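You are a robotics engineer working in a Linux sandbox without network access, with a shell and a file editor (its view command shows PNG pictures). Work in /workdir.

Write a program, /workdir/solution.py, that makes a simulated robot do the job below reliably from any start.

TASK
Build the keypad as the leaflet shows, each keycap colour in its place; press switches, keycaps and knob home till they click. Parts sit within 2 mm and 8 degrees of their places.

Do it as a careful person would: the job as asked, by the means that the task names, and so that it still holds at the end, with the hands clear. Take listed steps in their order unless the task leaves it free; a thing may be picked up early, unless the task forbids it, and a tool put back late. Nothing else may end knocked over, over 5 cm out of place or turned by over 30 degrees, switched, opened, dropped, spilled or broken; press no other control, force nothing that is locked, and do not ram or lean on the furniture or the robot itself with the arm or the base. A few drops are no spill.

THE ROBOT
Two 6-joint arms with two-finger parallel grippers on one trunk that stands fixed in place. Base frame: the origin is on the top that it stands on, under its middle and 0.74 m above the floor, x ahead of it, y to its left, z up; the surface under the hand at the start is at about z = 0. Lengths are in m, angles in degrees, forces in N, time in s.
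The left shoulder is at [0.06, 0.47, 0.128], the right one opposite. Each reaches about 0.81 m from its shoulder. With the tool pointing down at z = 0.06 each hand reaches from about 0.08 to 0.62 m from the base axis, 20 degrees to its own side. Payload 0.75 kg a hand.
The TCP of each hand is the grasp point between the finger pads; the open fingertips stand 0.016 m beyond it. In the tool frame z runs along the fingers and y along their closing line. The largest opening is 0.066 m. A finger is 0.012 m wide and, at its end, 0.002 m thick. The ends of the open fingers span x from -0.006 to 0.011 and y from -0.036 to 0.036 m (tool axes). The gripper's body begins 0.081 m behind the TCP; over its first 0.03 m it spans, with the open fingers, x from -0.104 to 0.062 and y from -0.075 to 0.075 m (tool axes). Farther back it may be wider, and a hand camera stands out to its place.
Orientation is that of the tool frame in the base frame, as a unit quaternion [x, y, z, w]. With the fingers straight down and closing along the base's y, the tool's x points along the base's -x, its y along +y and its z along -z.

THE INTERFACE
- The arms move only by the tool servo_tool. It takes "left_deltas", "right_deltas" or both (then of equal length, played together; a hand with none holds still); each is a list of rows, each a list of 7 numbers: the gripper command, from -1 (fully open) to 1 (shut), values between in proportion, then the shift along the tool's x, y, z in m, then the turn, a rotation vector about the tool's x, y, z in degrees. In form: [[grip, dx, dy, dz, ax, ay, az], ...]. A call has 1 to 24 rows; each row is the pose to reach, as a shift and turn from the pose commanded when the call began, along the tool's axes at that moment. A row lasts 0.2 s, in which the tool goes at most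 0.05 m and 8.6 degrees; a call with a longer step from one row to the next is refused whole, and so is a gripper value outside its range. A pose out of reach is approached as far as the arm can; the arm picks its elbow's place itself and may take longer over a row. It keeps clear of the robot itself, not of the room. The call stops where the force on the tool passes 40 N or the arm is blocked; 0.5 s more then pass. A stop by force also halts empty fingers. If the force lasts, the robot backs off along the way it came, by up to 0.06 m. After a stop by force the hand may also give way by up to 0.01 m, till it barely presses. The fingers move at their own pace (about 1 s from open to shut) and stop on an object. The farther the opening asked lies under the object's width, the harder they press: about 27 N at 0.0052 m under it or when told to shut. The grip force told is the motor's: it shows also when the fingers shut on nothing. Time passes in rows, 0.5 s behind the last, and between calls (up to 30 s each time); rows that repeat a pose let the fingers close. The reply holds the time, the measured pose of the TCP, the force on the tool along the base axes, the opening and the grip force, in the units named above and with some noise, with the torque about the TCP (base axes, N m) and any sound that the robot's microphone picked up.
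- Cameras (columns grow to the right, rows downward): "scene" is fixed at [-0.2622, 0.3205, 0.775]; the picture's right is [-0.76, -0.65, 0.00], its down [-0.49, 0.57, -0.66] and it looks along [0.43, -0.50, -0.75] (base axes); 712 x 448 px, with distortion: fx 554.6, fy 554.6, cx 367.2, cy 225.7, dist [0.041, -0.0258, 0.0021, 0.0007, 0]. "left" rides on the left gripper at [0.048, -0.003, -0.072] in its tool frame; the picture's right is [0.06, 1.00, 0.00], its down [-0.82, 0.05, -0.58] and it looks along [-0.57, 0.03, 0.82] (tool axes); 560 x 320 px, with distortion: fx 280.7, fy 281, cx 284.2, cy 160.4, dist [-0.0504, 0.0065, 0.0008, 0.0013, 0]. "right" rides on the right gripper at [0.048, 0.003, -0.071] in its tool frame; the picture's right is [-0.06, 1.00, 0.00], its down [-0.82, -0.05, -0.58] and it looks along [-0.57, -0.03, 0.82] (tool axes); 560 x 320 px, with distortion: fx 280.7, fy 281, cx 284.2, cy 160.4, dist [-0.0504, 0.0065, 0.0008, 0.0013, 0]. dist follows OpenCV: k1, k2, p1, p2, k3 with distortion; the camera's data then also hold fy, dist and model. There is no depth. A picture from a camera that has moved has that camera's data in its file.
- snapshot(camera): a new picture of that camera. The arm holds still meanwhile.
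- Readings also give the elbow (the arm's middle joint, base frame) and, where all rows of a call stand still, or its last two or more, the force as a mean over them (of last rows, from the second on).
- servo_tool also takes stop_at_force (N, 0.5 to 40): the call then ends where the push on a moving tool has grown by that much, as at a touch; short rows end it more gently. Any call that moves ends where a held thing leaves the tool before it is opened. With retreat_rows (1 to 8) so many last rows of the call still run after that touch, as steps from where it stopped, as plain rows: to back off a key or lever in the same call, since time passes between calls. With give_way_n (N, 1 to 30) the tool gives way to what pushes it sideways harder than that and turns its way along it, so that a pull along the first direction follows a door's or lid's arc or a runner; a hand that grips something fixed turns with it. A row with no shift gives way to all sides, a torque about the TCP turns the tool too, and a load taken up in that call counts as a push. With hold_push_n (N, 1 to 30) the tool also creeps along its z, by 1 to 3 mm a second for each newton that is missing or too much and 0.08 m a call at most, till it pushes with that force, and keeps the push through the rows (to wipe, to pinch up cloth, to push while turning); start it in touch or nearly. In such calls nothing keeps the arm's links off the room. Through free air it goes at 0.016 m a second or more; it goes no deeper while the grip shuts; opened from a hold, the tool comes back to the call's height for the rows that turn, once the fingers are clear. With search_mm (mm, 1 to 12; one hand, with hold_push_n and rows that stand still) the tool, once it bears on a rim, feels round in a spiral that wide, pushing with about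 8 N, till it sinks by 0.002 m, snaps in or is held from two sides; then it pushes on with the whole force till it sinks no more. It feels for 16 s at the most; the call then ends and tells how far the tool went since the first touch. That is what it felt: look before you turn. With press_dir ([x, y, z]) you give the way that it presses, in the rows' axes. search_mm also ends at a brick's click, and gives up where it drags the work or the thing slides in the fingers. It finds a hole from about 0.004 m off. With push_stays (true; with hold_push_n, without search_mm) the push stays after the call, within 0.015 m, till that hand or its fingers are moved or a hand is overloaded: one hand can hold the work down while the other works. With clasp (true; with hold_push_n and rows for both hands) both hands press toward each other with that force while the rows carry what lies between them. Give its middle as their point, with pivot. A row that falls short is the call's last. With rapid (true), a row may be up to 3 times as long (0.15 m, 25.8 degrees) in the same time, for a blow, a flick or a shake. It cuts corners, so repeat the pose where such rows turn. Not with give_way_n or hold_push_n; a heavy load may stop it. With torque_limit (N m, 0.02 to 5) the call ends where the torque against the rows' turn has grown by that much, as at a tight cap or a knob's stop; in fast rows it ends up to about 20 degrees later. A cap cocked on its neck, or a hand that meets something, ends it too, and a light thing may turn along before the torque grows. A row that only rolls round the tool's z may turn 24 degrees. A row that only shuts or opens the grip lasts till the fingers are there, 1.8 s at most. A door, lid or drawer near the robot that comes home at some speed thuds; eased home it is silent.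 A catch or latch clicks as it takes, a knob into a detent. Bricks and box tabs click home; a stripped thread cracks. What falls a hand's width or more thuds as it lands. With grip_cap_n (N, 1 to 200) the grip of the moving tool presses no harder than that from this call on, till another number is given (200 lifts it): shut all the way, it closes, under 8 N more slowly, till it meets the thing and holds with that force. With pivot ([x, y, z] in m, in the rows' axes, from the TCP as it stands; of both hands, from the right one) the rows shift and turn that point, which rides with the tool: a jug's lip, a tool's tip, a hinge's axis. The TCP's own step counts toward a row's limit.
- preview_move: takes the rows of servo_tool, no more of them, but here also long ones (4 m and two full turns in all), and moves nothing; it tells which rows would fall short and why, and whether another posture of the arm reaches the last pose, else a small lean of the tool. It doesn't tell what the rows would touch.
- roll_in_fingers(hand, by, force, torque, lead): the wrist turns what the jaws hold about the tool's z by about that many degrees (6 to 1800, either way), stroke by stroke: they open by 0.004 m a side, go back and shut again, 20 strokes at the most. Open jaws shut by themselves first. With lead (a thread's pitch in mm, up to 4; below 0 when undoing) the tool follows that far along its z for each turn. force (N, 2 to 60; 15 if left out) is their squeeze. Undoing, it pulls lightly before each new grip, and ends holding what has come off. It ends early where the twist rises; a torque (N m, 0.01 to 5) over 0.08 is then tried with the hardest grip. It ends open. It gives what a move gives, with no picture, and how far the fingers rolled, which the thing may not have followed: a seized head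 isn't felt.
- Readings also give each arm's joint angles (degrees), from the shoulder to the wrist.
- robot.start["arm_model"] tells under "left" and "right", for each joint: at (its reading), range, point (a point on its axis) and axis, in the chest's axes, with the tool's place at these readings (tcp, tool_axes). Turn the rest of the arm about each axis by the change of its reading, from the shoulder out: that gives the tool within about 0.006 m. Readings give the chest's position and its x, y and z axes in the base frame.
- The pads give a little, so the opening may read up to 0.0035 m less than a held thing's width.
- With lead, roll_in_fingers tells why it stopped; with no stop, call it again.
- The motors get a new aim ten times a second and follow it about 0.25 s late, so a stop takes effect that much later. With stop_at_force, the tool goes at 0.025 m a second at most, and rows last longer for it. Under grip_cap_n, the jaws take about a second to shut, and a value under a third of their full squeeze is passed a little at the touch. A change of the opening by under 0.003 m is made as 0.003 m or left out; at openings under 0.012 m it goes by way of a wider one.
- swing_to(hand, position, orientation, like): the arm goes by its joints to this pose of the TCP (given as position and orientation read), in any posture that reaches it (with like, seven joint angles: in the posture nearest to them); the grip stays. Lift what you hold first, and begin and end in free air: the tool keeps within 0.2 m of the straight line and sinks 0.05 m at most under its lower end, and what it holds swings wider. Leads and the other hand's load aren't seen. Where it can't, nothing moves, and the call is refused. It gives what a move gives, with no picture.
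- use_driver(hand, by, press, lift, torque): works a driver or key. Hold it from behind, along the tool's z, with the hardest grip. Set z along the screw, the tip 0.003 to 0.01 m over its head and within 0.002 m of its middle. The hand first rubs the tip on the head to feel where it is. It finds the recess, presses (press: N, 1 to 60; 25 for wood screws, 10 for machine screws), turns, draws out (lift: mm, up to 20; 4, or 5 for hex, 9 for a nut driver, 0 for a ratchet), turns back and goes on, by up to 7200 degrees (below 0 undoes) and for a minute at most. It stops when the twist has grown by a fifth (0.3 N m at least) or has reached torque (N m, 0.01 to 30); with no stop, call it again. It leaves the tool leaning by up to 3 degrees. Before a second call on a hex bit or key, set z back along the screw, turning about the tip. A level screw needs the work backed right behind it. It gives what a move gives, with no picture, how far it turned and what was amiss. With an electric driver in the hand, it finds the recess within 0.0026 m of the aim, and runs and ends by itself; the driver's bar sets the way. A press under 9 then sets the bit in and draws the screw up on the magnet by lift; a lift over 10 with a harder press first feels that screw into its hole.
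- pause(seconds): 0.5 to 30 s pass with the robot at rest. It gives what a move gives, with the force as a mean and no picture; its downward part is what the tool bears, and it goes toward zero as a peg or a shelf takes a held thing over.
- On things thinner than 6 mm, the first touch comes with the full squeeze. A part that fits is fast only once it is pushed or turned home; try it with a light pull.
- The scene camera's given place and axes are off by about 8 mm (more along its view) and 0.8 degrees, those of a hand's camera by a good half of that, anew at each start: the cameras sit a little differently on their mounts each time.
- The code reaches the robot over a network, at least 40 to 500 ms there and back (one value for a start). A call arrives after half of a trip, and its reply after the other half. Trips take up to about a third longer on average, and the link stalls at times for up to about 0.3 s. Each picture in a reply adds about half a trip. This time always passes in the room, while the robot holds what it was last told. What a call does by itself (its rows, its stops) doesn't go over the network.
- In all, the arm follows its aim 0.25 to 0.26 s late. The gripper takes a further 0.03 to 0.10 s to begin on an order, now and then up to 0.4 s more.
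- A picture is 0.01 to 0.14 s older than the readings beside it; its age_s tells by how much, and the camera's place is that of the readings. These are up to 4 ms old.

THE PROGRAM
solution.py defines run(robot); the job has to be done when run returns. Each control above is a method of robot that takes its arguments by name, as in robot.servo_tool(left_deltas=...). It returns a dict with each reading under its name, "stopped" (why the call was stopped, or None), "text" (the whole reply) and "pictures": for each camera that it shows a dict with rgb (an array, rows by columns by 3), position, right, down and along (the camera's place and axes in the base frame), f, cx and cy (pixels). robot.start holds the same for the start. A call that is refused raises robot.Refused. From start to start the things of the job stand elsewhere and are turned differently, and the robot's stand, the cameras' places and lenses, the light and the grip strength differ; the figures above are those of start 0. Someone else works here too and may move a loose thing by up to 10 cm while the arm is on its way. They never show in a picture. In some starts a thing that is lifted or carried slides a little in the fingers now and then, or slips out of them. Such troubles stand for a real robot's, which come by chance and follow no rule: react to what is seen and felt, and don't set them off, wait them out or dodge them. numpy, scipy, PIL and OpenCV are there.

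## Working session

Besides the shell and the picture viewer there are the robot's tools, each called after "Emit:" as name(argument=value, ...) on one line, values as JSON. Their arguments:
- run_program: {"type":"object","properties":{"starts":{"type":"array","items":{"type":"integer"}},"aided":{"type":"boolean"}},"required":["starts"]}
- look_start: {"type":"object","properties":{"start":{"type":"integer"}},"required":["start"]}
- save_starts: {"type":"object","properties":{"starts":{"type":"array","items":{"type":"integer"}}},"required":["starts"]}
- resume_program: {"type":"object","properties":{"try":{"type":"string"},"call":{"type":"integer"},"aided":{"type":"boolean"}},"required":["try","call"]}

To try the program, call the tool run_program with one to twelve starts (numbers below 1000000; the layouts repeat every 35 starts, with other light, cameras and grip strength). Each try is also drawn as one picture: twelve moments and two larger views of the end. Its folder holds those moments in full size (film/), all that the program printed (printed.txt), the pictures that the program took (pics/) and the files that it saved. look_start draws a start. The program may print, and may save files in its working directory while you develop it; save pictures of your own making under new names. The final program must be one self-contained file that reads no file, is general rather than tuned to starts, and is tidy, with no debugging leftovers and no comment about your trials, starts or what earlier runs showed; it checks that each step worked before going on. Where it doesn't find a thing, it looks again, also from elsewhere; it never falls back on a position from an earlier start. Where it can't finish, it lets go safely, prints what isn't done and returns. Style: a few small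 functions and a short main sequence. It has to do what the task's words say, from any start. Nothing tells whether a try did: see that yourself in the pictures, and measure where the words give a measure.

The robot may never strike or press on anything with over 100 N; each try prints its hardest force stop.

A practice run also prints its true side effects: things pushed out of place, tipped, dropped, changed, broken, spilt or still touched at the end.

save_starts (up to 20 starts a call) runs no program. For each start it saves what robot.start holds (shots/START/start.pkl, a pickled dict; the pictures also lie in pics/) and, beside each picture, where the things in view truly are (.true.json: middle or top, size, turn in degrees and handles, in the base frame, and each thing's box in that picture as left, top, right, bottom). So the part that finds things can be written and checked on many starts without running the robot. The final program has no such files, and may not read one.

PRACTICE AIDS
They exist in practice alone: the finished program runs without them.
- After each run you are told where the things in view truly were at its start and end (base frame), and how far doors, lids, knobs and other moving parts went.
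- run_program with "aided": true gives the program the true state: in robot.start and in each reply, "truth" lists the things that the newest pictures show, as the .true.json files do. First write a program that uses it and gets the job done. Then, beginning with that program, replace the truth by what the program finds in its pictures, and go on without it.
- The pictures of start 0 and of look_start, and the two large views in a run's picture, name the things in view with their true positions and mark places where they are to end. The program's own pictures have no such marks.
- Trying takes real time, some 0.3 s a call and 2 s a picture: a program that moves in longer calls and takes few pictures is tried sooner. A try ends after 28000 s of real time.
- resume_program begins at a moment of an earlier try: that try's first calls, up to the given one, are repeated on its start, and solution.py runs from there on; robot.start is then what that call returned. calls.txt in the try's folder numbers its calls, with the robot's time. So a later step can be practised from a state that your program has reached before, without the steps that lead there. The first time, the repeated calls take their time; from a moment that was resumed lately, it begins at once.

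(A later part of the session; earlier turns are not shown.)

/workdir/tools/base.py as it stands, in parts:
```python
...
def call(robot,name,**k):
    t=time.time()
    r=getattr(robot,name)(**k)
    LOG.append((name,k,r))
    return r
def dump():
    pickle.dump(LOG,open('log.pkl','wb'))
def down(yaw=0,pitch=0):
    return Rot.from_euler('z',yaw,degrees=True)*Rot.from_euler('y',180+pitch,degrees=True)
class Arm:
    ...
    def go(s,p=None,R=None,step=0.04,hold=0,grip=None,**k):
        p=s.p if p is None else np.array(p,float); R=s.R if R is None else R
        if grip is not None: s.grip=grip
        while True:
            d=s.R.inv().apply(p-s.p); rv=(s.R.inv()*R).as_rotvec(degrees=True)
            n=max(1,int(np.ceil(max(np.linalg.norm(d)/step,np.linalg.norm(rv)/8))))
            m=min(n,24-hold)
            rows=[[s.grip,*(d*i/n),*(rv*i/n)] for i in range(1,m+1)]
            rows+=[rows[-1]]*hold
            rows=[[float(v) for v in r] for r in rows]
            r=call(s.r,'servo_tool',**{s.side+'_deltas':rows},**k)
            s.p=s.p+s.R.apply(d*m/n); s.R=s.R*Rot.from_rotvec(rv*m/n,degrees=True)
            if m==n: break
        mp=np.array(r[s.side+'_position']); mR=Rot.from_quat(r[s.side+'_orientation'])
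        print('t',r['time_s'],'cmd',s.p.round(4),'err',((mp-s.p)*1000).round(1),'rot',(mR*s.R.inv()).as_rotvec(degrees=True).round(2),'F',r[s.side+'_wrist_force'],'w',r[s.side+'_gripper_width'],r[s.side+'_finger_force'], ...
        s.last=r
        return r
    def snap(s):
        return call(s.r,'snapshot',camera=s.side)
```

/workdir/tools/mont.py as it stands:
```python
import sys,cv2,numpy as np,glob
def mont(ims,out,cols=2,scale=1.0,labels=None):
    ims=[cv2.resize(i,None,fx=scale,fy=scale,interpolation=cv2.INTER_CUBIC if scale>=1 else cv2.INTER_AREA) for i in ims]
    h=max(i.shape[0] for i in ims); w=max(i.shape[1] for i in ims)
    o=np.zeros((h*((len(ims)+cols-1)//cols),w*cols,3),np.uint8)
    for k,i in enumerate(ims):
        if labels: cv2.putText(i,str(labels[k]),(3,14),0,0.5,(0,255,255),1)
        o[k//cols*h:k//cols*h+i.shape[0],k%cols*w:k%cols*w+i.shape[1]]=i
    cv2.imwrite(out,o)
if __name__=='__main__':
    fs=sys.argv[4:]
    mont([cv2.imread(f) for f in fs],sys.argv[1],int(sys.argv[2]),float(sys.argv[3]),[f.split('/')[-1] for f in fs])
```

View /workdir/out/m.png

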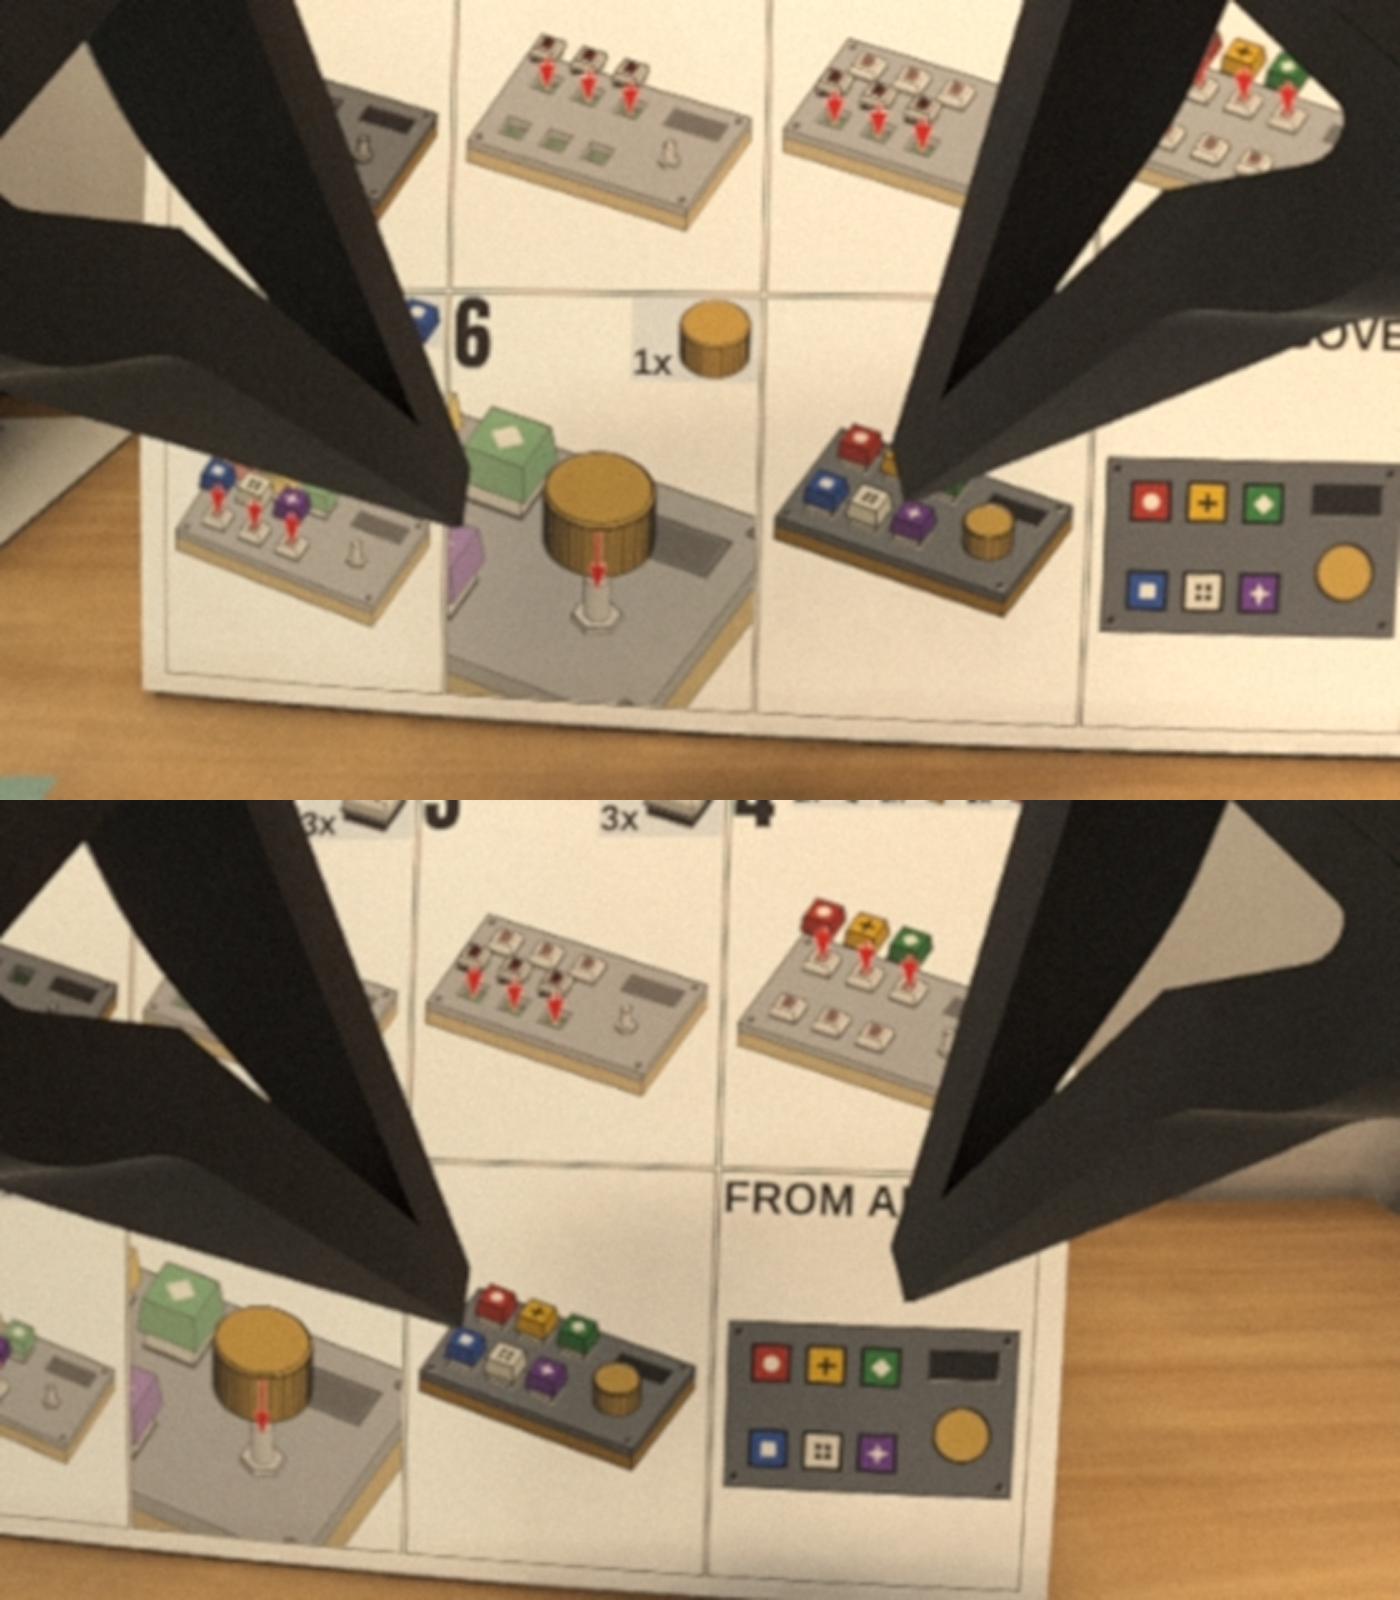

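View /workdir/out/m2.png

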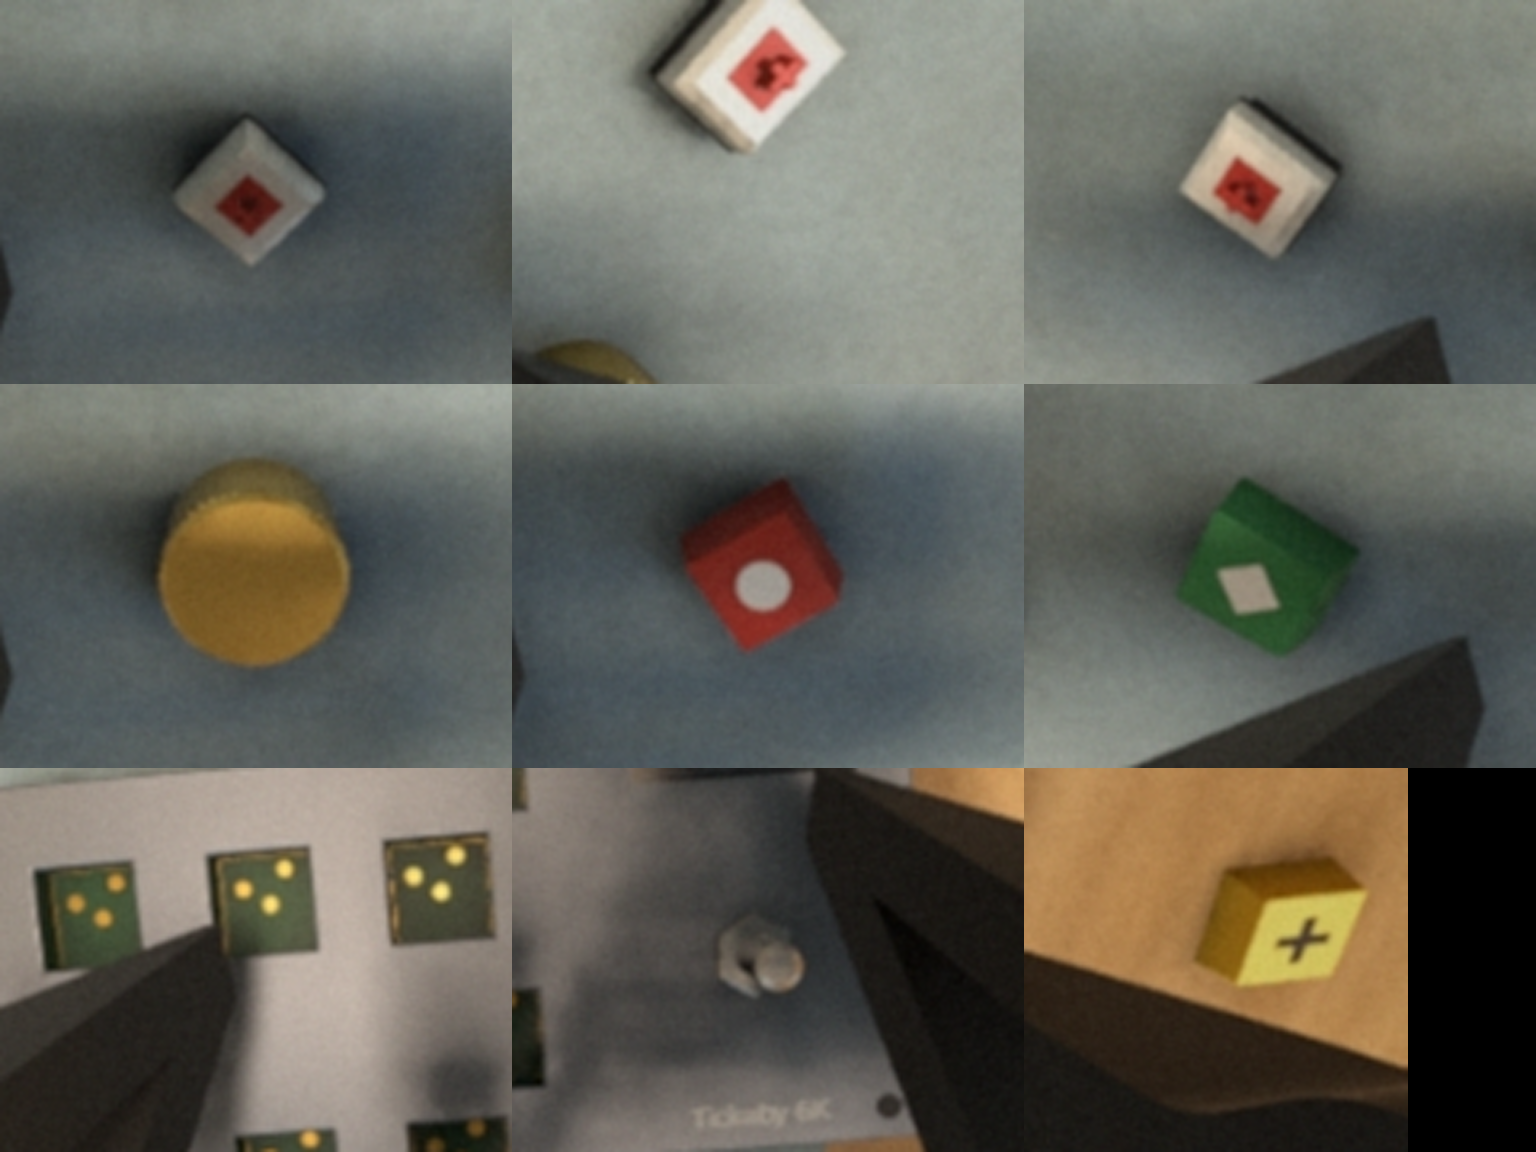

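```bash
cd /workdir; cat > tools/kin.py <<'E'
import numpy as np
from scipy.spatial.transform import Rotation as Rot
class Kin:
    def __init__(s,start,side):
        m=start['arm_model'][side]; k=[0,1,3,4,5,6]
        s.q0=np.radians(m['at'])[k]; s.pt=np.array(m['point'])[k]+[0,0,0.128]; ax=np.array(m['axis'])[k]; s.ax=ax/np.linalg.norm(ax,axis=1)[:,None]
        s.tcp=np.array(m['tcp'])+[0,0,0.128]; s.R0=Rot.from_matrix(np.array(m['tool_axes']).T).as_matrix()
    def fk(s,q):
        R=np.eye(3); t=np.zeros(3); A=[];P=[]
        for i in range(6):
            A.append(R@s.ax[i]); P.append(R@s.pt[i]+t)
            r=Rot.from_rotvec(s.ax[i]*(q[i]-s.q0[i])).as_matrix()
            t=t+R@(s.pt[i]-r@s.pt[i]); R=R@r
        p=R@s.tcp+t; A=np.array(A);P=np.array(P)
        J=np.vstack([np.cross(A,p-P).T,A.T])
        return p,R@s.R0,J,A,P
    def ik(s,p,R,q):
        q=q.copy()
        for _ in range(30):
            pp,RR,J,_,_=s.fk(q)
            e=np.r_[p-pp,Rot.from_matrix(R@RR.T).as_rotvec()]
            q+=np.linalg.solve(J.T@J+1e-7*np.eye(6),J.T@e)
            if np.abs(e).max()<1e-7:break
        return q
def qof(r,side): return np.radians(r[side+'_joint angles'])[[0,1,3,4,5,6]]
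E
python3 - <<'E'
import sys,pickle,numpy as np
sys.path.insert(0,'tools')
from kin import *
np.set_printoptions(suppress=True,linewidth=200,precision=2)
st=pickle.load(open('shots/1/start.pkl','rb'))
L=pickle.load(open('runs/004_start1/log.pkl','rb'))
K=Kin(st,'right')
p=np.array(st['right_position']);R=Rot.from_quat(st['right_orientation'])
qp=qof(st,'right')
for n,k,r in L:
    if n!='servo_tool':
        print('   snap',list(r.keys()), r['pictures']['right']['position']); continue
    row=k['right_deltas'][-1]
    p=p+R.apply(row[1:4]); R=R*Rot.from_rotvec(row[4:],degrees=True)
    q=qof(r,'right'); f=K.fk(q); qc=K.ik(p,R.as_matrix(),q)
    print(r['time_s'],'fkerr',(f[0]-r['right_position'])*1e3,(Rot.from_matrix(f[1])*Rot.from_quat(r['right_orientation']).inv()).as_rotvec(degrees=True),'dq',np.degrees(qc-qp),'q-qc',np.degrees(q-qc))
    qp=qc
E
```

```text
1.5 fkerr [0.27 0.03 0.1 ] [-0.01 -0.15  0.04] dq [29.58  1.93 -1.39  0.14 -1.1  29.64] q-qc [-0.28 -0.53  0.59 -0.24  0.5  -0.34]
   snap ['stopped', 'text', 'taken', 'truth', 'pictures'] [ 0.2  -0.25  0.32]
4.0 fkerr [ 0.52 -0.09  0.38] [-0.03 -0.12 -0.01] dq [  6.31   9.45  11.07 -23.7  -33.08  16.01] q-qc [-0.1  -0.57 -0.38  0.27  0.59 -0.15]
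   snap ['stopped', 'text', 'taken', 'truth', 'pictures'] [ 0.26 -0.2   0.21]
6.2 fkerr [ 0.14 -0.02 -0.3 ] [0.01 0.02 0.06] dq [-12.64  -1.27  13.99  -0.88 -16.32  -6.84] q-qc [ 0.25  0.79 -0.47  0.25  0.51  0.1 ]
   snap ['stopped', 'text', 'taken', 'truth', 'pictures'] [ 0.29 -0.27  0.14]
8.9 fkerr [-0.07  0.08  0.32] [ 0.11  0.02 -0.01] dq [ 19.41  26.44 -48.27   1.29  27.3    9.52] q-qc [-0.06 -0.64  1.3  -0.24 -0.39 -0.12]
   snap ['stopped', 'text', 'taken', 'truth', 'pictures'] [ 0.29 -0.06  0.2 ]
11.3 fkerr [ 0.12  0.08 -0.13] [ 0.02 -0.01  0.05] dq [ -8.89 -20.39  22.7    1.42  -5.5   -7.77] q-qc [ 0.43  1.75 -0.7  -0.25  0.41  0.45]
   snap ['stopped', 'text', 'taken', 'truth', 'pictures'] [ 0.29 -0.17  0.23]
13.7 fkerr [ 0.03 -0.24 -0.3 ] [-0.   -0.03 -0.01] dq [ -9.59  -4.37   9.38  21.88   8.89 -16.33] q-qc [ 0.42  1.32 -0.48 -0.53 -0.38  0.57]
   snap ['stopped', 'text', 'taken', 'truth', 'pictures'] [ 0.25 -0.23  0.22]
16.0 fkerr [-0.23 -0.29 -0.27] [ 0.01 -0.05 -0.08] dq [ 16.41  -7.4   22.65   0.01 -15.25  16.4 ] q-qc [-0.3   1.13 -0.33 -0.35  0.08  0.07]
   snap ['stopped', 'text', 'taken', 'truth', 'pictures'] [ 0.14 -0.24  0.15]
20.0 fkerr [-0.29 -0.15 -0.05] [-0.13  0.11  0.02] dq [  0.02   3.71   3.02  -0.08  -6.72 -89.93] q-qc [ 0.08 -0.38 -0.55 -0.47  0.49  0.51]
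   snap ['stopped', 'text', 'taken', 'truth', 'pictures'] [ 0.19 -0.29  0.13]
22.3 fkerr [-0.02  0.24  0.21] [ 0.1  -0.06  0.05] dq [  8.11  18.1  -17.07 -10.8   27.37  12.72] q-qc [-0.22 -0.58  0.52 -0.16 -0.18 -0.01]
   snap ['stopped', 'text', 'taken', 'truth', 'pictures'] [ 0.19 -0.25  0.14]
24.2 fkerr [ 0.12 -0.09 -0.2 ] [ 0.02 -0.04 -0.02] dq [-0.   -5.41 -3.86  0.17  9.11 -1.74] q-qc [-0.02  1.52  0.48 -0.44 -0.19  0.52]
   snap ['stopped', 'text', 'taken', 'truth', 'pictures'] [ 0.19 -0.25  0.18]
28.2 fkerr [ 0.16 -0.04 -0.  ] [ 0.01 -0.05 -0.02] dq [ -8.13 -16.4   17.92  10.71 -29.76  78.95] q-qc [-0.1   0.93 -0.43 -0.35  0.38 -0.13]
30.1 fkerr [ 0.11 -0.06 -0.23] [ 0.04  0.03 -0.16] dq [  1.56  28.52 -36.9   -0.     8.38   1.56] q-qc [-0.05 -0.39  1.07 -0.34 -0.5   0.01]
   snap ['stopped', 'text', 'taken', 'truth', 'pictures'] [ 0.21 -0.09  0.15]
31.9 fkerr [-0.05 -0.18 -0.37] [-0.1   0.01  0.02] dq [ 0.    3.28  3.31  0.   -6.58 -0.01] q-qc [ 0.05 -0.17 -0.54 -0.45  0.48  0.02]
   snap ['stopped', 'text', 'taken', 'truth', 'pictures'] [ 0.22 -0.09  0.11]
33.6 fkerr [-0.04 -0.23 -0.2 ] [-0.16 -0.02 -0.01] dq [-0.   -3.28 -3.31 -0.    6.58  0.01] q-qc [ 0.05  2.01  0.57 -0.44 -0.4   0.01]
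34.9 fkerr [ 0.26 -0.05 -0.  ] [-0.09 -0.03 -0.06] dq [  1.79  11.09 -17.92  -0.     6.83   1.79] q-qc [-0.14 -0.48  0.99 -0.44 -0.23 -0.18]
36.0 fkerr [ 0.66 -0.17 -0.36] [-0.07  0.03 -0.14] dq [-0.    2.25  3.19  0.   -5.44 -0.  ] q-qc [-0.14 -0.23 -0.51 -0.44  0.61 -0.08]
   snap ['stopped', 'text', 'taken', 'truth', 'pictures'] [ 0.23 -0.03  0.12]
37.9 fkerr [ 0.04 -0.31 -0.38] [-0.09 -0.03 -0.05] dq [ 0.   -2.25 -3.19 -0.    5.44  0.  ] q-qc [-0.04  2.02  0.89 -0.44 -0.33 -0.08]
39.7 fkerr [ 0.21 -0.31  0.2 ] [ 0.04 -0.03 -0.07] dq [  5.78 -25.84  38.89   0.01 -13.06   5.77] q-qc [-0.22  1.56 -0.81 -0.45  0.53 -0.05]
   snap ['stopped', 'text', 'taken', 'truth', 'pictures'] [ 0.13 -0.15  0.15]
41.5 fkerr [-0.03 -0.17  0.06] [0.01 0.   0.03] dq [ 0.    4.19  3.42  0.   -7.62 -0.01] q-qc [-0.12 -0.63 -0.33 -0.55  0.54  0.06]
   snap ['stopped', 'text', 'taken', 'truth', 'pictures'] [ 0.13 -0.15  0.11]
43.3 fkerr [-0.12 -0.04 -0.19] [-0.02 -0.08  0.09] dq [-0.   -4.19 -3.42 -0.    7.62  0.01] q-qc [-0.02  1.56  0.79 -0.55 -0.67  0.05]
45.1 fkerr [0.3  0.02 0.27] [ 0.05 -0.1  -0.01] dq [ 0. -0.  0. -0. -0.  0.] q-qc [ 0.08  1.36  0.49 -0.75 -0.07  0.35]
   snap ['stopped', 'text', 'taken', 'truth', 'pictures'] [ 0.13 -0.15  0.14]
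47.3 fkerr [-0.13  0.3   0.01] [ 0.03 -0.02  0.09] dq [ 0.  0. -0. -0.  0.  0.] q-qc [ 0.18  1.36  0.39 -0.75 -0.07  0.35]
   snap ['stopped', 'text', 'taken', 'truth', 'pictures'] [ 0.13 -0.15  0.14]
```

```bash
cd /workdir; sed -i "s/^        s.last=r/        s.last=r; LOG[-1][1]['cmd']=(s.p.copy(),s.R.as_matrix())/" tools/base.py; cat tools/base.py > solution.py; cat >> solution.py <<'E'
def run(robot):
    a=Arm(robot,'right')
    c=np.array([0.198,-0.243,0])
    a.go([0.22,-0.25,0.2],down(0))
    for yaw,pitch,h in [(0,0,.06),(0,20,.1),(0,35,.16),(45,20,.08),(90,0,.06),(90,30,.12),(135,10,.07),(180,0,.06),(180,25,.1),(90,0,.1),(0,0,.1),(-45,10,.07),(-90,0,.06),(-90,25,.1),(0,-15,.07)]:
        R=down(yaw,pitch)
        d=R.apply([-0.3,0,0.95]); p=c+[0,0,.02]-d*(h-.02)/(-d[2])
        a.go(p,R); a.snap()
    # fine steps
    a.go([0.2,-0.243,0.08],down(0))
    a.go([0.2,-0.243,0.06],down(0)); a.snap()
    for i in range(3):
        r=call(robot,'pause',seconds=2); print(r['right_position'],r['right_joint angles'])
    a.snap()
    for d in ([1,0,0],[-1,0,0],[0,1,0],[0,-1,0],[0,0,1],[0,0,-1]):
        for i in range(6):
            a.go(a.p+np.array(d)*0.0015)
            if i%2: a.snap()
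    for x,y,yaw in [(0.15,-0.33,0),(0.25,-0.35,0),(0.25,-0.13,0),(0.24,-0.02,0),(0.16,0.0,30),(0.13,-0.12,60),(0.10,-0.2,90)]:
        a.go([x,y,0.12],down(yaw,15)); a.snap()
        a.go([x,y,0.07],down(yaw,0)); a.snap()
    dump()
E
```

```text
(no output)
```

Emit:
run_program(starts=[1], aided=true)

```text
start 1: the program ran to its end; ended at 141 s after 120 calls; force stops 0; side effects: none; picture: runs/005_start1/film.png
truly, at the start (base frame, m): keypad case middle [0.198, -0.243, 0.016], turned -177.0 degrees; key switch middle [0.181, 0.031, 0.008], turned 92.0 degrees; red keycap middle [0.18, -0.152, 0.005], turned -151.0 degrees; key switch middle [0.262, -0.094, 0.008], turned -135.0 degrees; yellow keycap middle [0.068, -0.226, 0.005], turned -83.0 degrees; key switch middle [0.11, -0.003, 0.008], turned 136.0 degrees; green keycap middle [0.255, -0.158, 0.005], turned 140.0 degrees; key switch middle [0.225, -0.025, 0.008], turned -35.0 degrees; blue keycap middle [0.255, -0.352, 0.005], turned -78.0 degrees; key switch middle [0.062, -0.074, 0.008], turned 40.0 degrees; white keycap middle [0.119, -0.143, 0.005], turned -29.0 degrees; key switch middle [0.073, -0.175, 0.008], turned 139.0 degrees; purple keycap middle [0.155, -0.344, 0.005], turned -142.0 degrees; volume knob middle [0.277, -0.034, 0.008], turned -74.0 degrees; clock leaflet middle [0.517, 0.46, 0.133], turned -90.0 degrees; gold cover plate middle [0.323, 0.46, 0.014], turned -88.0 degrees
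truly, at the end (base frame, m): keypad case middle [0.261, -0.234, 0.016], turned -175.0 degrees; key switch middle [0.181, 0.031, 0.008], turned 92.0 degrees; red keycap middle [0.18, -0.152, 0.005], turned -151.0 degrees; yellow keycap middle [0.068, -0.226, 0.005], turned -83.0 degrees; key switch middle [0.11, -0.003, 0.008], turned 136.0 degrees; green keycap middle [0.255, -0.158, 0.005], turned 140.0 degrees; key switch middle [0.225, -0.025, 0.008], turned -35.0 degrees; blue keycap middle [0.255, -0.352, 0.005], turned -78.0 degrees; key switch middle [0.062, -0.074, 0.008], turned 40.0 degrees; white keycap middle [0.119, -0.143, 0.005], turned -29.0 degrees; key switch middle [0.073, -0.175, 0.008], turned 139.0 degrees; purple keycap middle [0.155, -0.344, 0.005], turned -142.0 degrees; volume knob middle [0.277, -0.034, 0.008], turned -74.0 degrees; clock leaflet middle [0.517, 0.46, 0.133], turned -90.0 degrees; gold cover plate middle [0.323, 0.46, 0.014], turned -88.0 degrees; cover rest middle [0.323, 0.46, 0.006], turned -90.0 degrees
 0.2   -0.243  0.069] err [ -0.5  -2.8 -10.5] rot [-1.26  2.98  0.11] F [1.1, 0.7, -8.7] w 0.0659 0.1 None []
t 103.0 cmd [ 0.2    -0.243   0.0675] err [-0.2 -2.6 -8.5] rot [-1.26  2.86  0.11] F [0.6, 2.5, -2.7] w 0.0659 0.1 None []
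t 104.2 cmd [ 0.2   -0.243  0.066] err [ 0.9 -1.5 -7. ] rot [-1.03  2.75  0.11] F [1.0, 2.4, -0.1] w 0.0659 0.1 None []
t 105.9 cmd [ 0.2    -0.243   0.0645] err [ 1.1 -0.9 -5.6] rot [-0.8   2.64  0.11] F [2.7, 2.7, 0.8] w 0.0659 0.0 None []
t 107.1 cmd [ 0.2   -0.243  0.063] err [ 1.8 -0.2 -3.9] rot [-0.34  2.29  0.11] F [3.2, 5.5, 4.5] w 0.0659 0.0 None []
t 108.8 cmd [ 0.2    -0.243   0.0615] err [ 2.1  0.3 -2.7] rot [-0.23  2.18  0.11] F [2.0, 3.3, 4.4] w 0.0659 0.1 None []
t 110.0 cmd [ 0.2   -0.243  0.06 ] err [ 2.4  1.  -1.5] rot [-0.    2.06  0.11] F [1.2, 2.3, 5.8] w 0.0659 0.1 None []
t 112.1 cmd [ 0.15 -0.33  0.12] err [ 6.5  3.8 -4.2] rot [-0.44  2.02  0.17] F [7.4, 8.0, 0.7] w 0.0659 0.1 None []
t 114.1 cmd [ 0.15 -0.33  0.07] err [ 2.7  0.5 -1.3] rot [-0.34  3.21 -0.11] F [6.5, 7.0, 1.6] w 0.0659 0.0 None []
t 116.3 cmd [ 0.25 -0.35  0.12] err [-0.4 -0.7 -7.9] rot [-0.1   2.36  0.13] F [-8.1, -4.3, -3.3] w 0.0659 0.0 None []
t 118.3 cmd [ 0.25 -0.35  0.07] err [ 0.8  0.6 -7. ] rot [-0.23  3.55  0.11] F [9.4, 5.7, 0.0] w 0.0659 0.2 None []
t 121.2 cmd [ 0.25 -0.13  0.12] err [ 4.  -3.7 -8.5] rot [-0.21  2.02  0.14] F [-7.5, -11.4, -1.9] w 0.0659 0.1 None []
t 123.2 cmd [ 0.25 -0.13  0.07] err [  1.6  -0.9 -15.2] rot [-1.38  3.67 -0.  ] F [8.0, 13.4, -2.2] w 0.0659 0.0 None []
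t 125.5 cmd [ 0.24 -0.02  0.12] err [ 4.9 -3.5 -9.6] rot [-0.34  2.02  0.04] F [-8.7, -16.5, -3.3] w 0.0659 0.1 None []
t 127.5 cmd [ 0.24 -0.02  0.07] err [  1.   -2.4 -22.3] rot [-2.29  3.55 -0.  ] F [9.0, 18.0, -1.3] w 0.0659 0.2 None []
t 130.2 cmd [0.16 0.   0.12] err [ 4.6 -3.  -5.7] rot [-0.73  1.94 -0.51] F [-6.3, -21.5, -3.5] w 0.0659 0.1 None []
t 132.1 cmd [0.16 0.   0.07] err [  1.3  -1.9 -16.6] rot [-2.68  3.79  0.16] F [5.2, 19.2, -2.0] w 0.0659 0.1 None []
t 134.7 cmd [ 0.13 -0.12  0.12] err [ 3.9  3.3 -8.7] rot [-1.46  2.74 -0.34] F [3.5, 15.0, -1.0] w 0.0659 0.1 None []
t 136.7 cmd [ 0.13 -0.12  0.07] err [ 2.  -1.3 -4.3] rot [-2.89  3.63  0.16] F [3.9, 13.5, -1.9] w 0.0659 0.1 None []
t 138.5 cmd [ 0.1  -0.2   0.12] err [ 31.8  78.1 -54.4] rot [ 11.13  -1.21 -29.97] F [3.4, 13.2, -0.9] w 0.0659 0.1 None []
t 140.2 cmd [ 0.1  -0.2   0.07] err [31.7 77.8 -4.5] rot [ -3.52   2.7  -29.83] F [4.0, 12.3, -1.8] w 0.0659 0.0 None []
```

```bash
cd /workdir; head -64 runs/005_start1/printed.txt | cut -c1-150; python3 - <<'E'
import pickle
L=pickle.load(open('runs/005_start1/log.pkl','rb'))
import re
last=None
for i,(n,k,r) in enumerate(L):
    extra=[l for l in r['text'].split('\n') if not re.match(r'(time_s|left_|right_|chest|right joints|taken)',l)]
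    if extra: print(i,n,extra)
    c=[t for t in r['truth'] if t['name']=='keypad case'] if isinstance(r['truth'],list) else r['truth']
    if c and c[0]['centre']!=last: last=c[0]['centre']; print(i,last)
E
python3 tools/mont.py out/m.png 3 0.9 $(ls runs/005_start1/pics/*right.png | sed -n 2,16p)
```

```text
t 1.7 cmd [ 0.22 -0.25  0.2 ] err [ 1.8 -2.3  5.1] rot [ 0.23 -0.46  0.  ] F [1.1, 1.3, 6.9] w 0.0659 0.0 None []
t 3.5 cmd [ 0.1854 -0.243   0.06  ] err [2.8 0.7 5.4] rot [ 0.23 -0.46  0.  ] F [2.1, 1.4, 5.6] w 0.0659 0.1 None []
t 5.8 cmd [ 0.2015 -0.243   0.1   ] err [-1.  -2.2 -0.9] rot [-0.32 -0.66  0.17] F [-7.8, -7.6, -2.5] w 0.0659 0.1 None []
t 7.8 cmd [ 0.2421 -0.243   0.16  ] err [-2.5 -1.2 -1. ] rot [-0.54 -0.67 -0.19] F [-9.4, -6.6, -2.3] w 0.0659 0.2 None []
t 10.6 cmd [ 0.1998 -0.2412  0.08  ] err [ 2.7  0.1 -3. ] rot [-1.33  0.62 -0.66] F [8.0, 10.7, -1.1] w 0.0659 0.1 None []
t 13.7 cmd [ 0.198  -0.2556  0.06  ] err [ 0.6  0.  -2.1] rot [-1.13  0.   -0.16] F [5.9, 10.1, 0.1] w 0.0659 0.0 None []
t 16.0 cmd [ 0.198  -0.2209  0.12  ] err [-0.3 -2.7 -1.4] rot [ 0.26 -0.26 -0.02] F [-5.0, -11.6, -2.0] w 0.0659 0.1 None []
t 19.1 cmd [ 0.2027 -0.2477  0.07  ] err [ 1.   0.6 -2.2] rot [-1.4  -0.23 -0.21] F [3.4, 11.4, -0.3] w 0.0659 0.0 None []
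t 21.8 cmd [ 0.2106 -0.243   0.06  ] err [ 0.5 -0.1  1.2] rot [-0.46 -0.46 -0.11] F [0.5, 1.6, 2.8] w 0.0659 0.0 None []
t 24.1 cmd [ 0.1875 -0.243   0.1   ] err [ 4.5  2.2 -6.7] rot [-0.47  2.74  0.01] F [4.2, 11.5, -1.6] w 0.0659 0.0 None []
t 28.1 cmd [ 0.198  -0.2683  0.1   ] err [ 3.2 -0.1 -6.1] rot [-0.65  2.59  0.89] F [3.5, 5.3, 0.1] w 0.0659 0.1 None []
t 32.0 cmd [ 0.1727 -0.243   0.1   ] err [ 2.1 -3.7 -3.9] rot [-0.46  2.41  0.46] F [-4.1, -8.7, -3.0] w 0.0659 0.1 None []
t 34.8 cmd [ 0.1933 -0.2383  0.07  ] err [ 2.6  1.3 -0.1] rot [0.22 1.93 0.95] F [1.6, 1.5, 5.7] w 0.0659 0.1 None []
t 37.6 cmd [ 0.198  -0.2304  0.06  ] err [ 0.4 -3.2 -4.7] rot [-0.08  2.51  0.16] F [-5.4, -10.1, -2.5] w 0.0659 0.0 None []
t 40.0 cmd [ 0.198  -0.2535  0.1   ] err [ 3.7  0.6 -6.4] rot [-0.84  2.74  0.36] F [7.7, 7.7, 2.1] w 0.0659 0.1 None []
t 44.1 cmd [ 0.1661 -0.243   0.07  ] err [ 1.7 -0.4 -1.1] rot [ 0.3   2.6  -0.54] F [-0.4, -4.9, 0.4] w 0.0659 0.1 None []
t 46.0 cmd [ 0.2   -0.243  0.08 ] err [-1.1 -2.7 -5.5] rot [-0.46  1.95  0.46] F [-5.8, -8.5, -2.8] w 0.0659 0.0 None []
t 47.2 cmd [ 0.2   -0.243  0.06 ] err [ 2.1  0.7 -0.3] rot [0.11 1.83 0.11] F [2.0, 1.1, 5.7] w 0.0659 0.0 None []
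[0.2012, -0.2433, 0.058] [56.8, -6.0, 0.0, 131.7, 2.0, 55.6, 55.5]
[0.2009, -0.2435, 0.0576] [56.8, -5.9, 0.0, 131.7, 2.0, 55.5, 55.5]
[0.2011, -0.2437, 0.0572] [56.8, -5.9, 0.0, 131.8, 2.1, 55.5, 55.5]
t 58.7 cmd [ 0.2015 -0.243   0.06  ] err [-0.4 -0.8 -3.4] rot [-0.34  2.18  0.23] F [-3.8, -3.6, 2.2] w 0.0659 0.1 None []
t 59.8 cmd [ 0.203 -0.243  0.06 ] err [-0.7 -1.7 -3.9] rot [-0.46  2.18  0.34] F [-4.1, -4.3, 1.6] w 0.0659 0.0 None []
t 61.5 cmd [ 0.2045 -0.243   0.06  ] err [-1.  -2.1 -4.7] rot [-0.46  2.29  0.34] F [-6.2, -7.3, 0.7] w 0.0659 0.1 None []
t 62.6 cmd [ 0.206 -0.243  0.06 ] err [-1.5 -2.6 -4.9] rot [-0.46  2.41  0.34] F [-5.0, -6.6, 1.9] w 0.0659 0.1 None []
t 64.6 cmd [ 0.2075 -0.243   0.06  ] err [-0.9 -2.9 -5.1] rot [-0.46  2.41  0.23] F [-6.4, -8.5, -1.4] w 0.0659 0.0 None []
t 65.8 cmd [ 0.209 -0.243  0.06 ] err [-1.  -3.2 -5.2] rot [-0.46  2.41  0.23] F [-7.4, -8.6, -0.3] w 0.0659 0.0 None []
t 67.6 cmd [ 0.2075 -0.243   0.06  ] err [ 0.8 -2.7 -4.9] rot [-0.46  2.41  0.23] F [-2.0, -6.0, -0.4] w 0.0659 0.1 None []
t 68.7 cmd [ 0.206 -0.243  0.06 ] err [ 1.7 -2.3 -5. ] rot [-0.46  2.29  0.34] F [-1.5, -3.7, 0.3] w 0.0659 0.1 None []
t 70.4 cmd [ 0.2045 -0.243   0.06  ] err [ 2.  -1.2 -5. ] rot [-0.46  2.29  0.34] F [0.4, -1.7, 0.4] w 0.0659 0.1 None []
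t 71.6 cmd [ 0.203 -0.243  0.06 ] err [ 2.  -0.2 -4.9] rot [-0.46  2.29  0.34] F [3.7, 2.2, 1.3] w 0.0659 0.1 None []
t 73.4 cmd [ 0.2015 -0.243   0.06  ] err [ 2.6 -0.1 -5.2] rot [-0.46  2.29  0.34] F [4.1, 3.4, 1.1] w 0.0659 0.1 None []
t 74.7 cmd [ 0.2   -0.243  0.06 ] err [ 2.7  0.4 -5.3] rot [-0.46  2.41  0.34] F [5.4, 6.5, -0.5] w 0.0659 0.2 None []
t 76.5 cmd [ 0.2    -0.2415  0.06  ] err [ 2.2 -1.3 -5.5] rot [-0.57  2.41  0.34] F [3.2, 2.8, -0.4] w 0.0659 0.1 None []
t 77.7 cmd [ 0.2  -0.24  0.06] err [ 1.9 -2.5 -5.5] rot [-0.57  2.41  0.34] F [0.2, -1.6, -0.4] w 0.0659 0.0 None []
t 79.5 cmd [ 0.2    -0.2385  0.06  ] err [ 1.1 -3.3 -5.3] rot [-0.57  2.41  0.34] F [-2.5, -6.0, -1.2] w 0.0659 0.0 None []
t 80.6 cmd [ 0.2   -0.237  0.06 ] err [ 1.  -4.3 -5. ] rot [-0.46  2.41  0.34] F [-5.6, -10.1, -1.9] w 0.0659 0.1 None []
t 82.3 cmd [ 0.2    -0.2355  0.06  ] err [ 0.2 -4.4 -5.4] rot [-0.57  2.41  0.34] F [-5.1, -10.6, -1.0] w 0.0659 0.1 None []
t 83.6 cmd [ 0.2   -0.234  0.06 ] err [ 0.3 -4.1 -5.5] rot [-0.57  2.41  0.34] F [-4.8, -9.9, -0.6] w 0.0659 0.2 None []
t 85.3 cmd [ 0.2    -0.2355  0.06  ] err [ 0.4 -1.9 -5.1] rot [-0.46  2.29  0.34] F [-2.4, -2.2, -0.2] w 0.0659 0.0 None []
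t 86.5 cmd [ 0.2   -0.237  0.06 ] err [ 0.7 -0.4 -5.1] rot [-0.46  2.29  0.34] F [-1.7, -1.4, 1.3] w 0.0659 0.0 None []
t 88.4 cmd [ 0.2    -0.2385  0.06  ] err [ 1.3  0.6 -5.2] rot [-0.46  2.29  0.23] F [0.4, 2.4, -0.2] w 0.0659 0.1 None []
t 89.7 cmd [ 0.2  -0.24  0.06] err [ 1.9  1.3 -5.5] rot [-0.46  2.41  0.23] F [2.1, 7.9, -0.6] w 0.0659 0.2 None []
t 91.4 cmd [ 0.2    -0.2415  0.06  ] err [ 1.4  1.  -6.5] rot [-0.69  2.52  0.23] F [4.6, 9.8, -0.4] w 0.0659 0.0 None []
t 92.5 cmd [ 0.2   -0.243  0.06 ] err [ 1.7  1.2 -6.9] rot [-0.8   2.64  0.23] F [4.7, 8.9, -1.4] w 0.0659 0.2 None []
t 94.2 cmd [ 0.2    -0.243   0.0615] err [ 1.4  0.7 -8.4] rot [-0.92  2.64  0.11] F [4.3, 9.9, -3.9] w 0.0659 0.2 None []
t 95.3 cmd [ 0.2   -0.243  0.063] err [ 1.3  0.3 -9.2] rot [-0.92  2.64  0.11] F [4.6, 8.2, -4.5] w 0.0659 0.1 None []
t 97.2 cmd [ 0.2    -0.243   0.0645] err [ 0.5 -0.9 -9.8] rot [-1.15  2.75  0.11] F [3.0, 4.3, -6.2] w 0.0659 0.1 None []
t 98.2 cmd [ 0.2   -0.243  0.066] err [  0.1  -1.6 -10.2] rot [-1.15  2.86  0.11] F [1.0, 3.3, -7.4] w 0.0659 0.1 None []
t 100.0 cmd [ 0.2    -0.243   0.0675] err [ -0.2  -2.5 -11.1] rot [-1.37  2.98  0.11] F [0.1, 1.3, -8.4] w 0.0659 0.1 None []
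t 101.3 cmd [ 0.2   -0.243  0.069] err [ -0.5  -2.8 -10.5] rot [-1.26  2.98  0.11] F [1.1, 0.7, -8.7] w 0.0659 0.1 None []
t 103.0 cmd [ 0.2    -0.243   0.0675] err [-0.2 -2.6 -8.5] rot [-1.26  2.86  0.11] F [0.6, 2.5, -2.7] w 0.0659 0.1 None []
t 104.2 cmd [ 0.2   -0.243  0.066] err [ 0.9 -1.5 -7. ] rot [-1.03  2.75  0.11] F [1.0, 2.4, -0.1] w 0.0659 0.1 None []
t 105.9 cmd [ 0.2    -0.243   0.0645] err [ 1.1 -0.9 -5.6] rot [-0.8   2.64  0.11] F [2.7, 2.7, 0.8] w 0.0659 0.0 None []
t 107.1 cmd [ 0.2   -0.243  0.063] err [ 1.8 -0.2 -3.9] rot [-0.34  2.29  0.11] F [3.2, 5.5, 4.5] w 0.0659 0.0 None []
t 108.8 cmd [ 0.2    -0.243   0.0615] err [ 2.1  0.3 -2.7] rot [-0.23  2.18  0.11] F [2.0, 3.3, 4.4] w 0.0659 0.1 None []
t 110.0 cmd [ 0.2   -0.243  0.06 ] err [ 2.4  1.  -1.5] rot [-0.    2.06  0.11] F [1.2, 2.3, 5.8] w 0.0659 0.1 None []
t 112.1 cmd [ 0.15 -0.33  0.12] err [ 6.5  3.8 -4.2] rot [-0.44  2.02  0.17] F [7.4, 8.0, 0.7] w 0.0659 0.1 None []
t 114.1 cmd [ 0.15 -0.33  0.07] err [ 2.7  0.5 -1.3] rot [-0.34  3.21 -0.11] F [6.5, 7.0, 1.6] w 0.0659 0.0 None []
t 116.3 cmd [ 0.25 -0.35  0.12] err [-0.4 -0.7 -7.9] rot [-0.1   2.36  0.13] F [-8.1, -4.3, -3.3] w 0.0659 0.0 None []
t 118.3 cmd [ 0.25 -0.35  0.07] err [ 0.8  0.6 -7. ] rot [-0.23  3.55  0.11] F [9.4, 5.7, 0.0] w 0.0659 0.2 None []
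t 121.2 cmd [ 0.25 -0.13  0.12] err [ 4.  -3.7 -8.5] rot [-0.21  2.02  0.14] F [-7.5, -11.4, -1.9] w 0.0659 0.1 None []
t 123.2 cmd [ 0.25 -0.13  0.07] err [  1.6  -0.9 -15.2] rot [-1.38  3.67 -0.  ] F [8.0, 13.4, -2.2] w 0.0659 0.0 None []
t 125.5 cmd [ 0.24 -0.02  0.12] err [ 4.9 -3.5 -9.6] rot [-0.34  2.02  0.04] F [-8.7, -16.5, -3.3] w 0.0659 0.1 None []
0 [0.198, -0.243, 0.016]
1 [0.203, -0.242, 0.016]
2 [0.261, -0.234, 0.016]
17 servo_tool ["right hand out of reach, approached as far as the arm can: row 4 (row 4: the arm would meet the robot's body; short by 0.005 m and 3.0 degrees)"]
116 servo_tool ["right hand out of reach, approached as far as the arm can: row 1 (row 1: the arm would meet the robot's body; short by 0.018 m and 6.0 degrees)"]
118 servo_tool ["right hand out of reach, approached as far as the arm can: row 1 (row 1: the arm would meet the robot's body; short by 0.025 m and 8.0 degrees)"]
```

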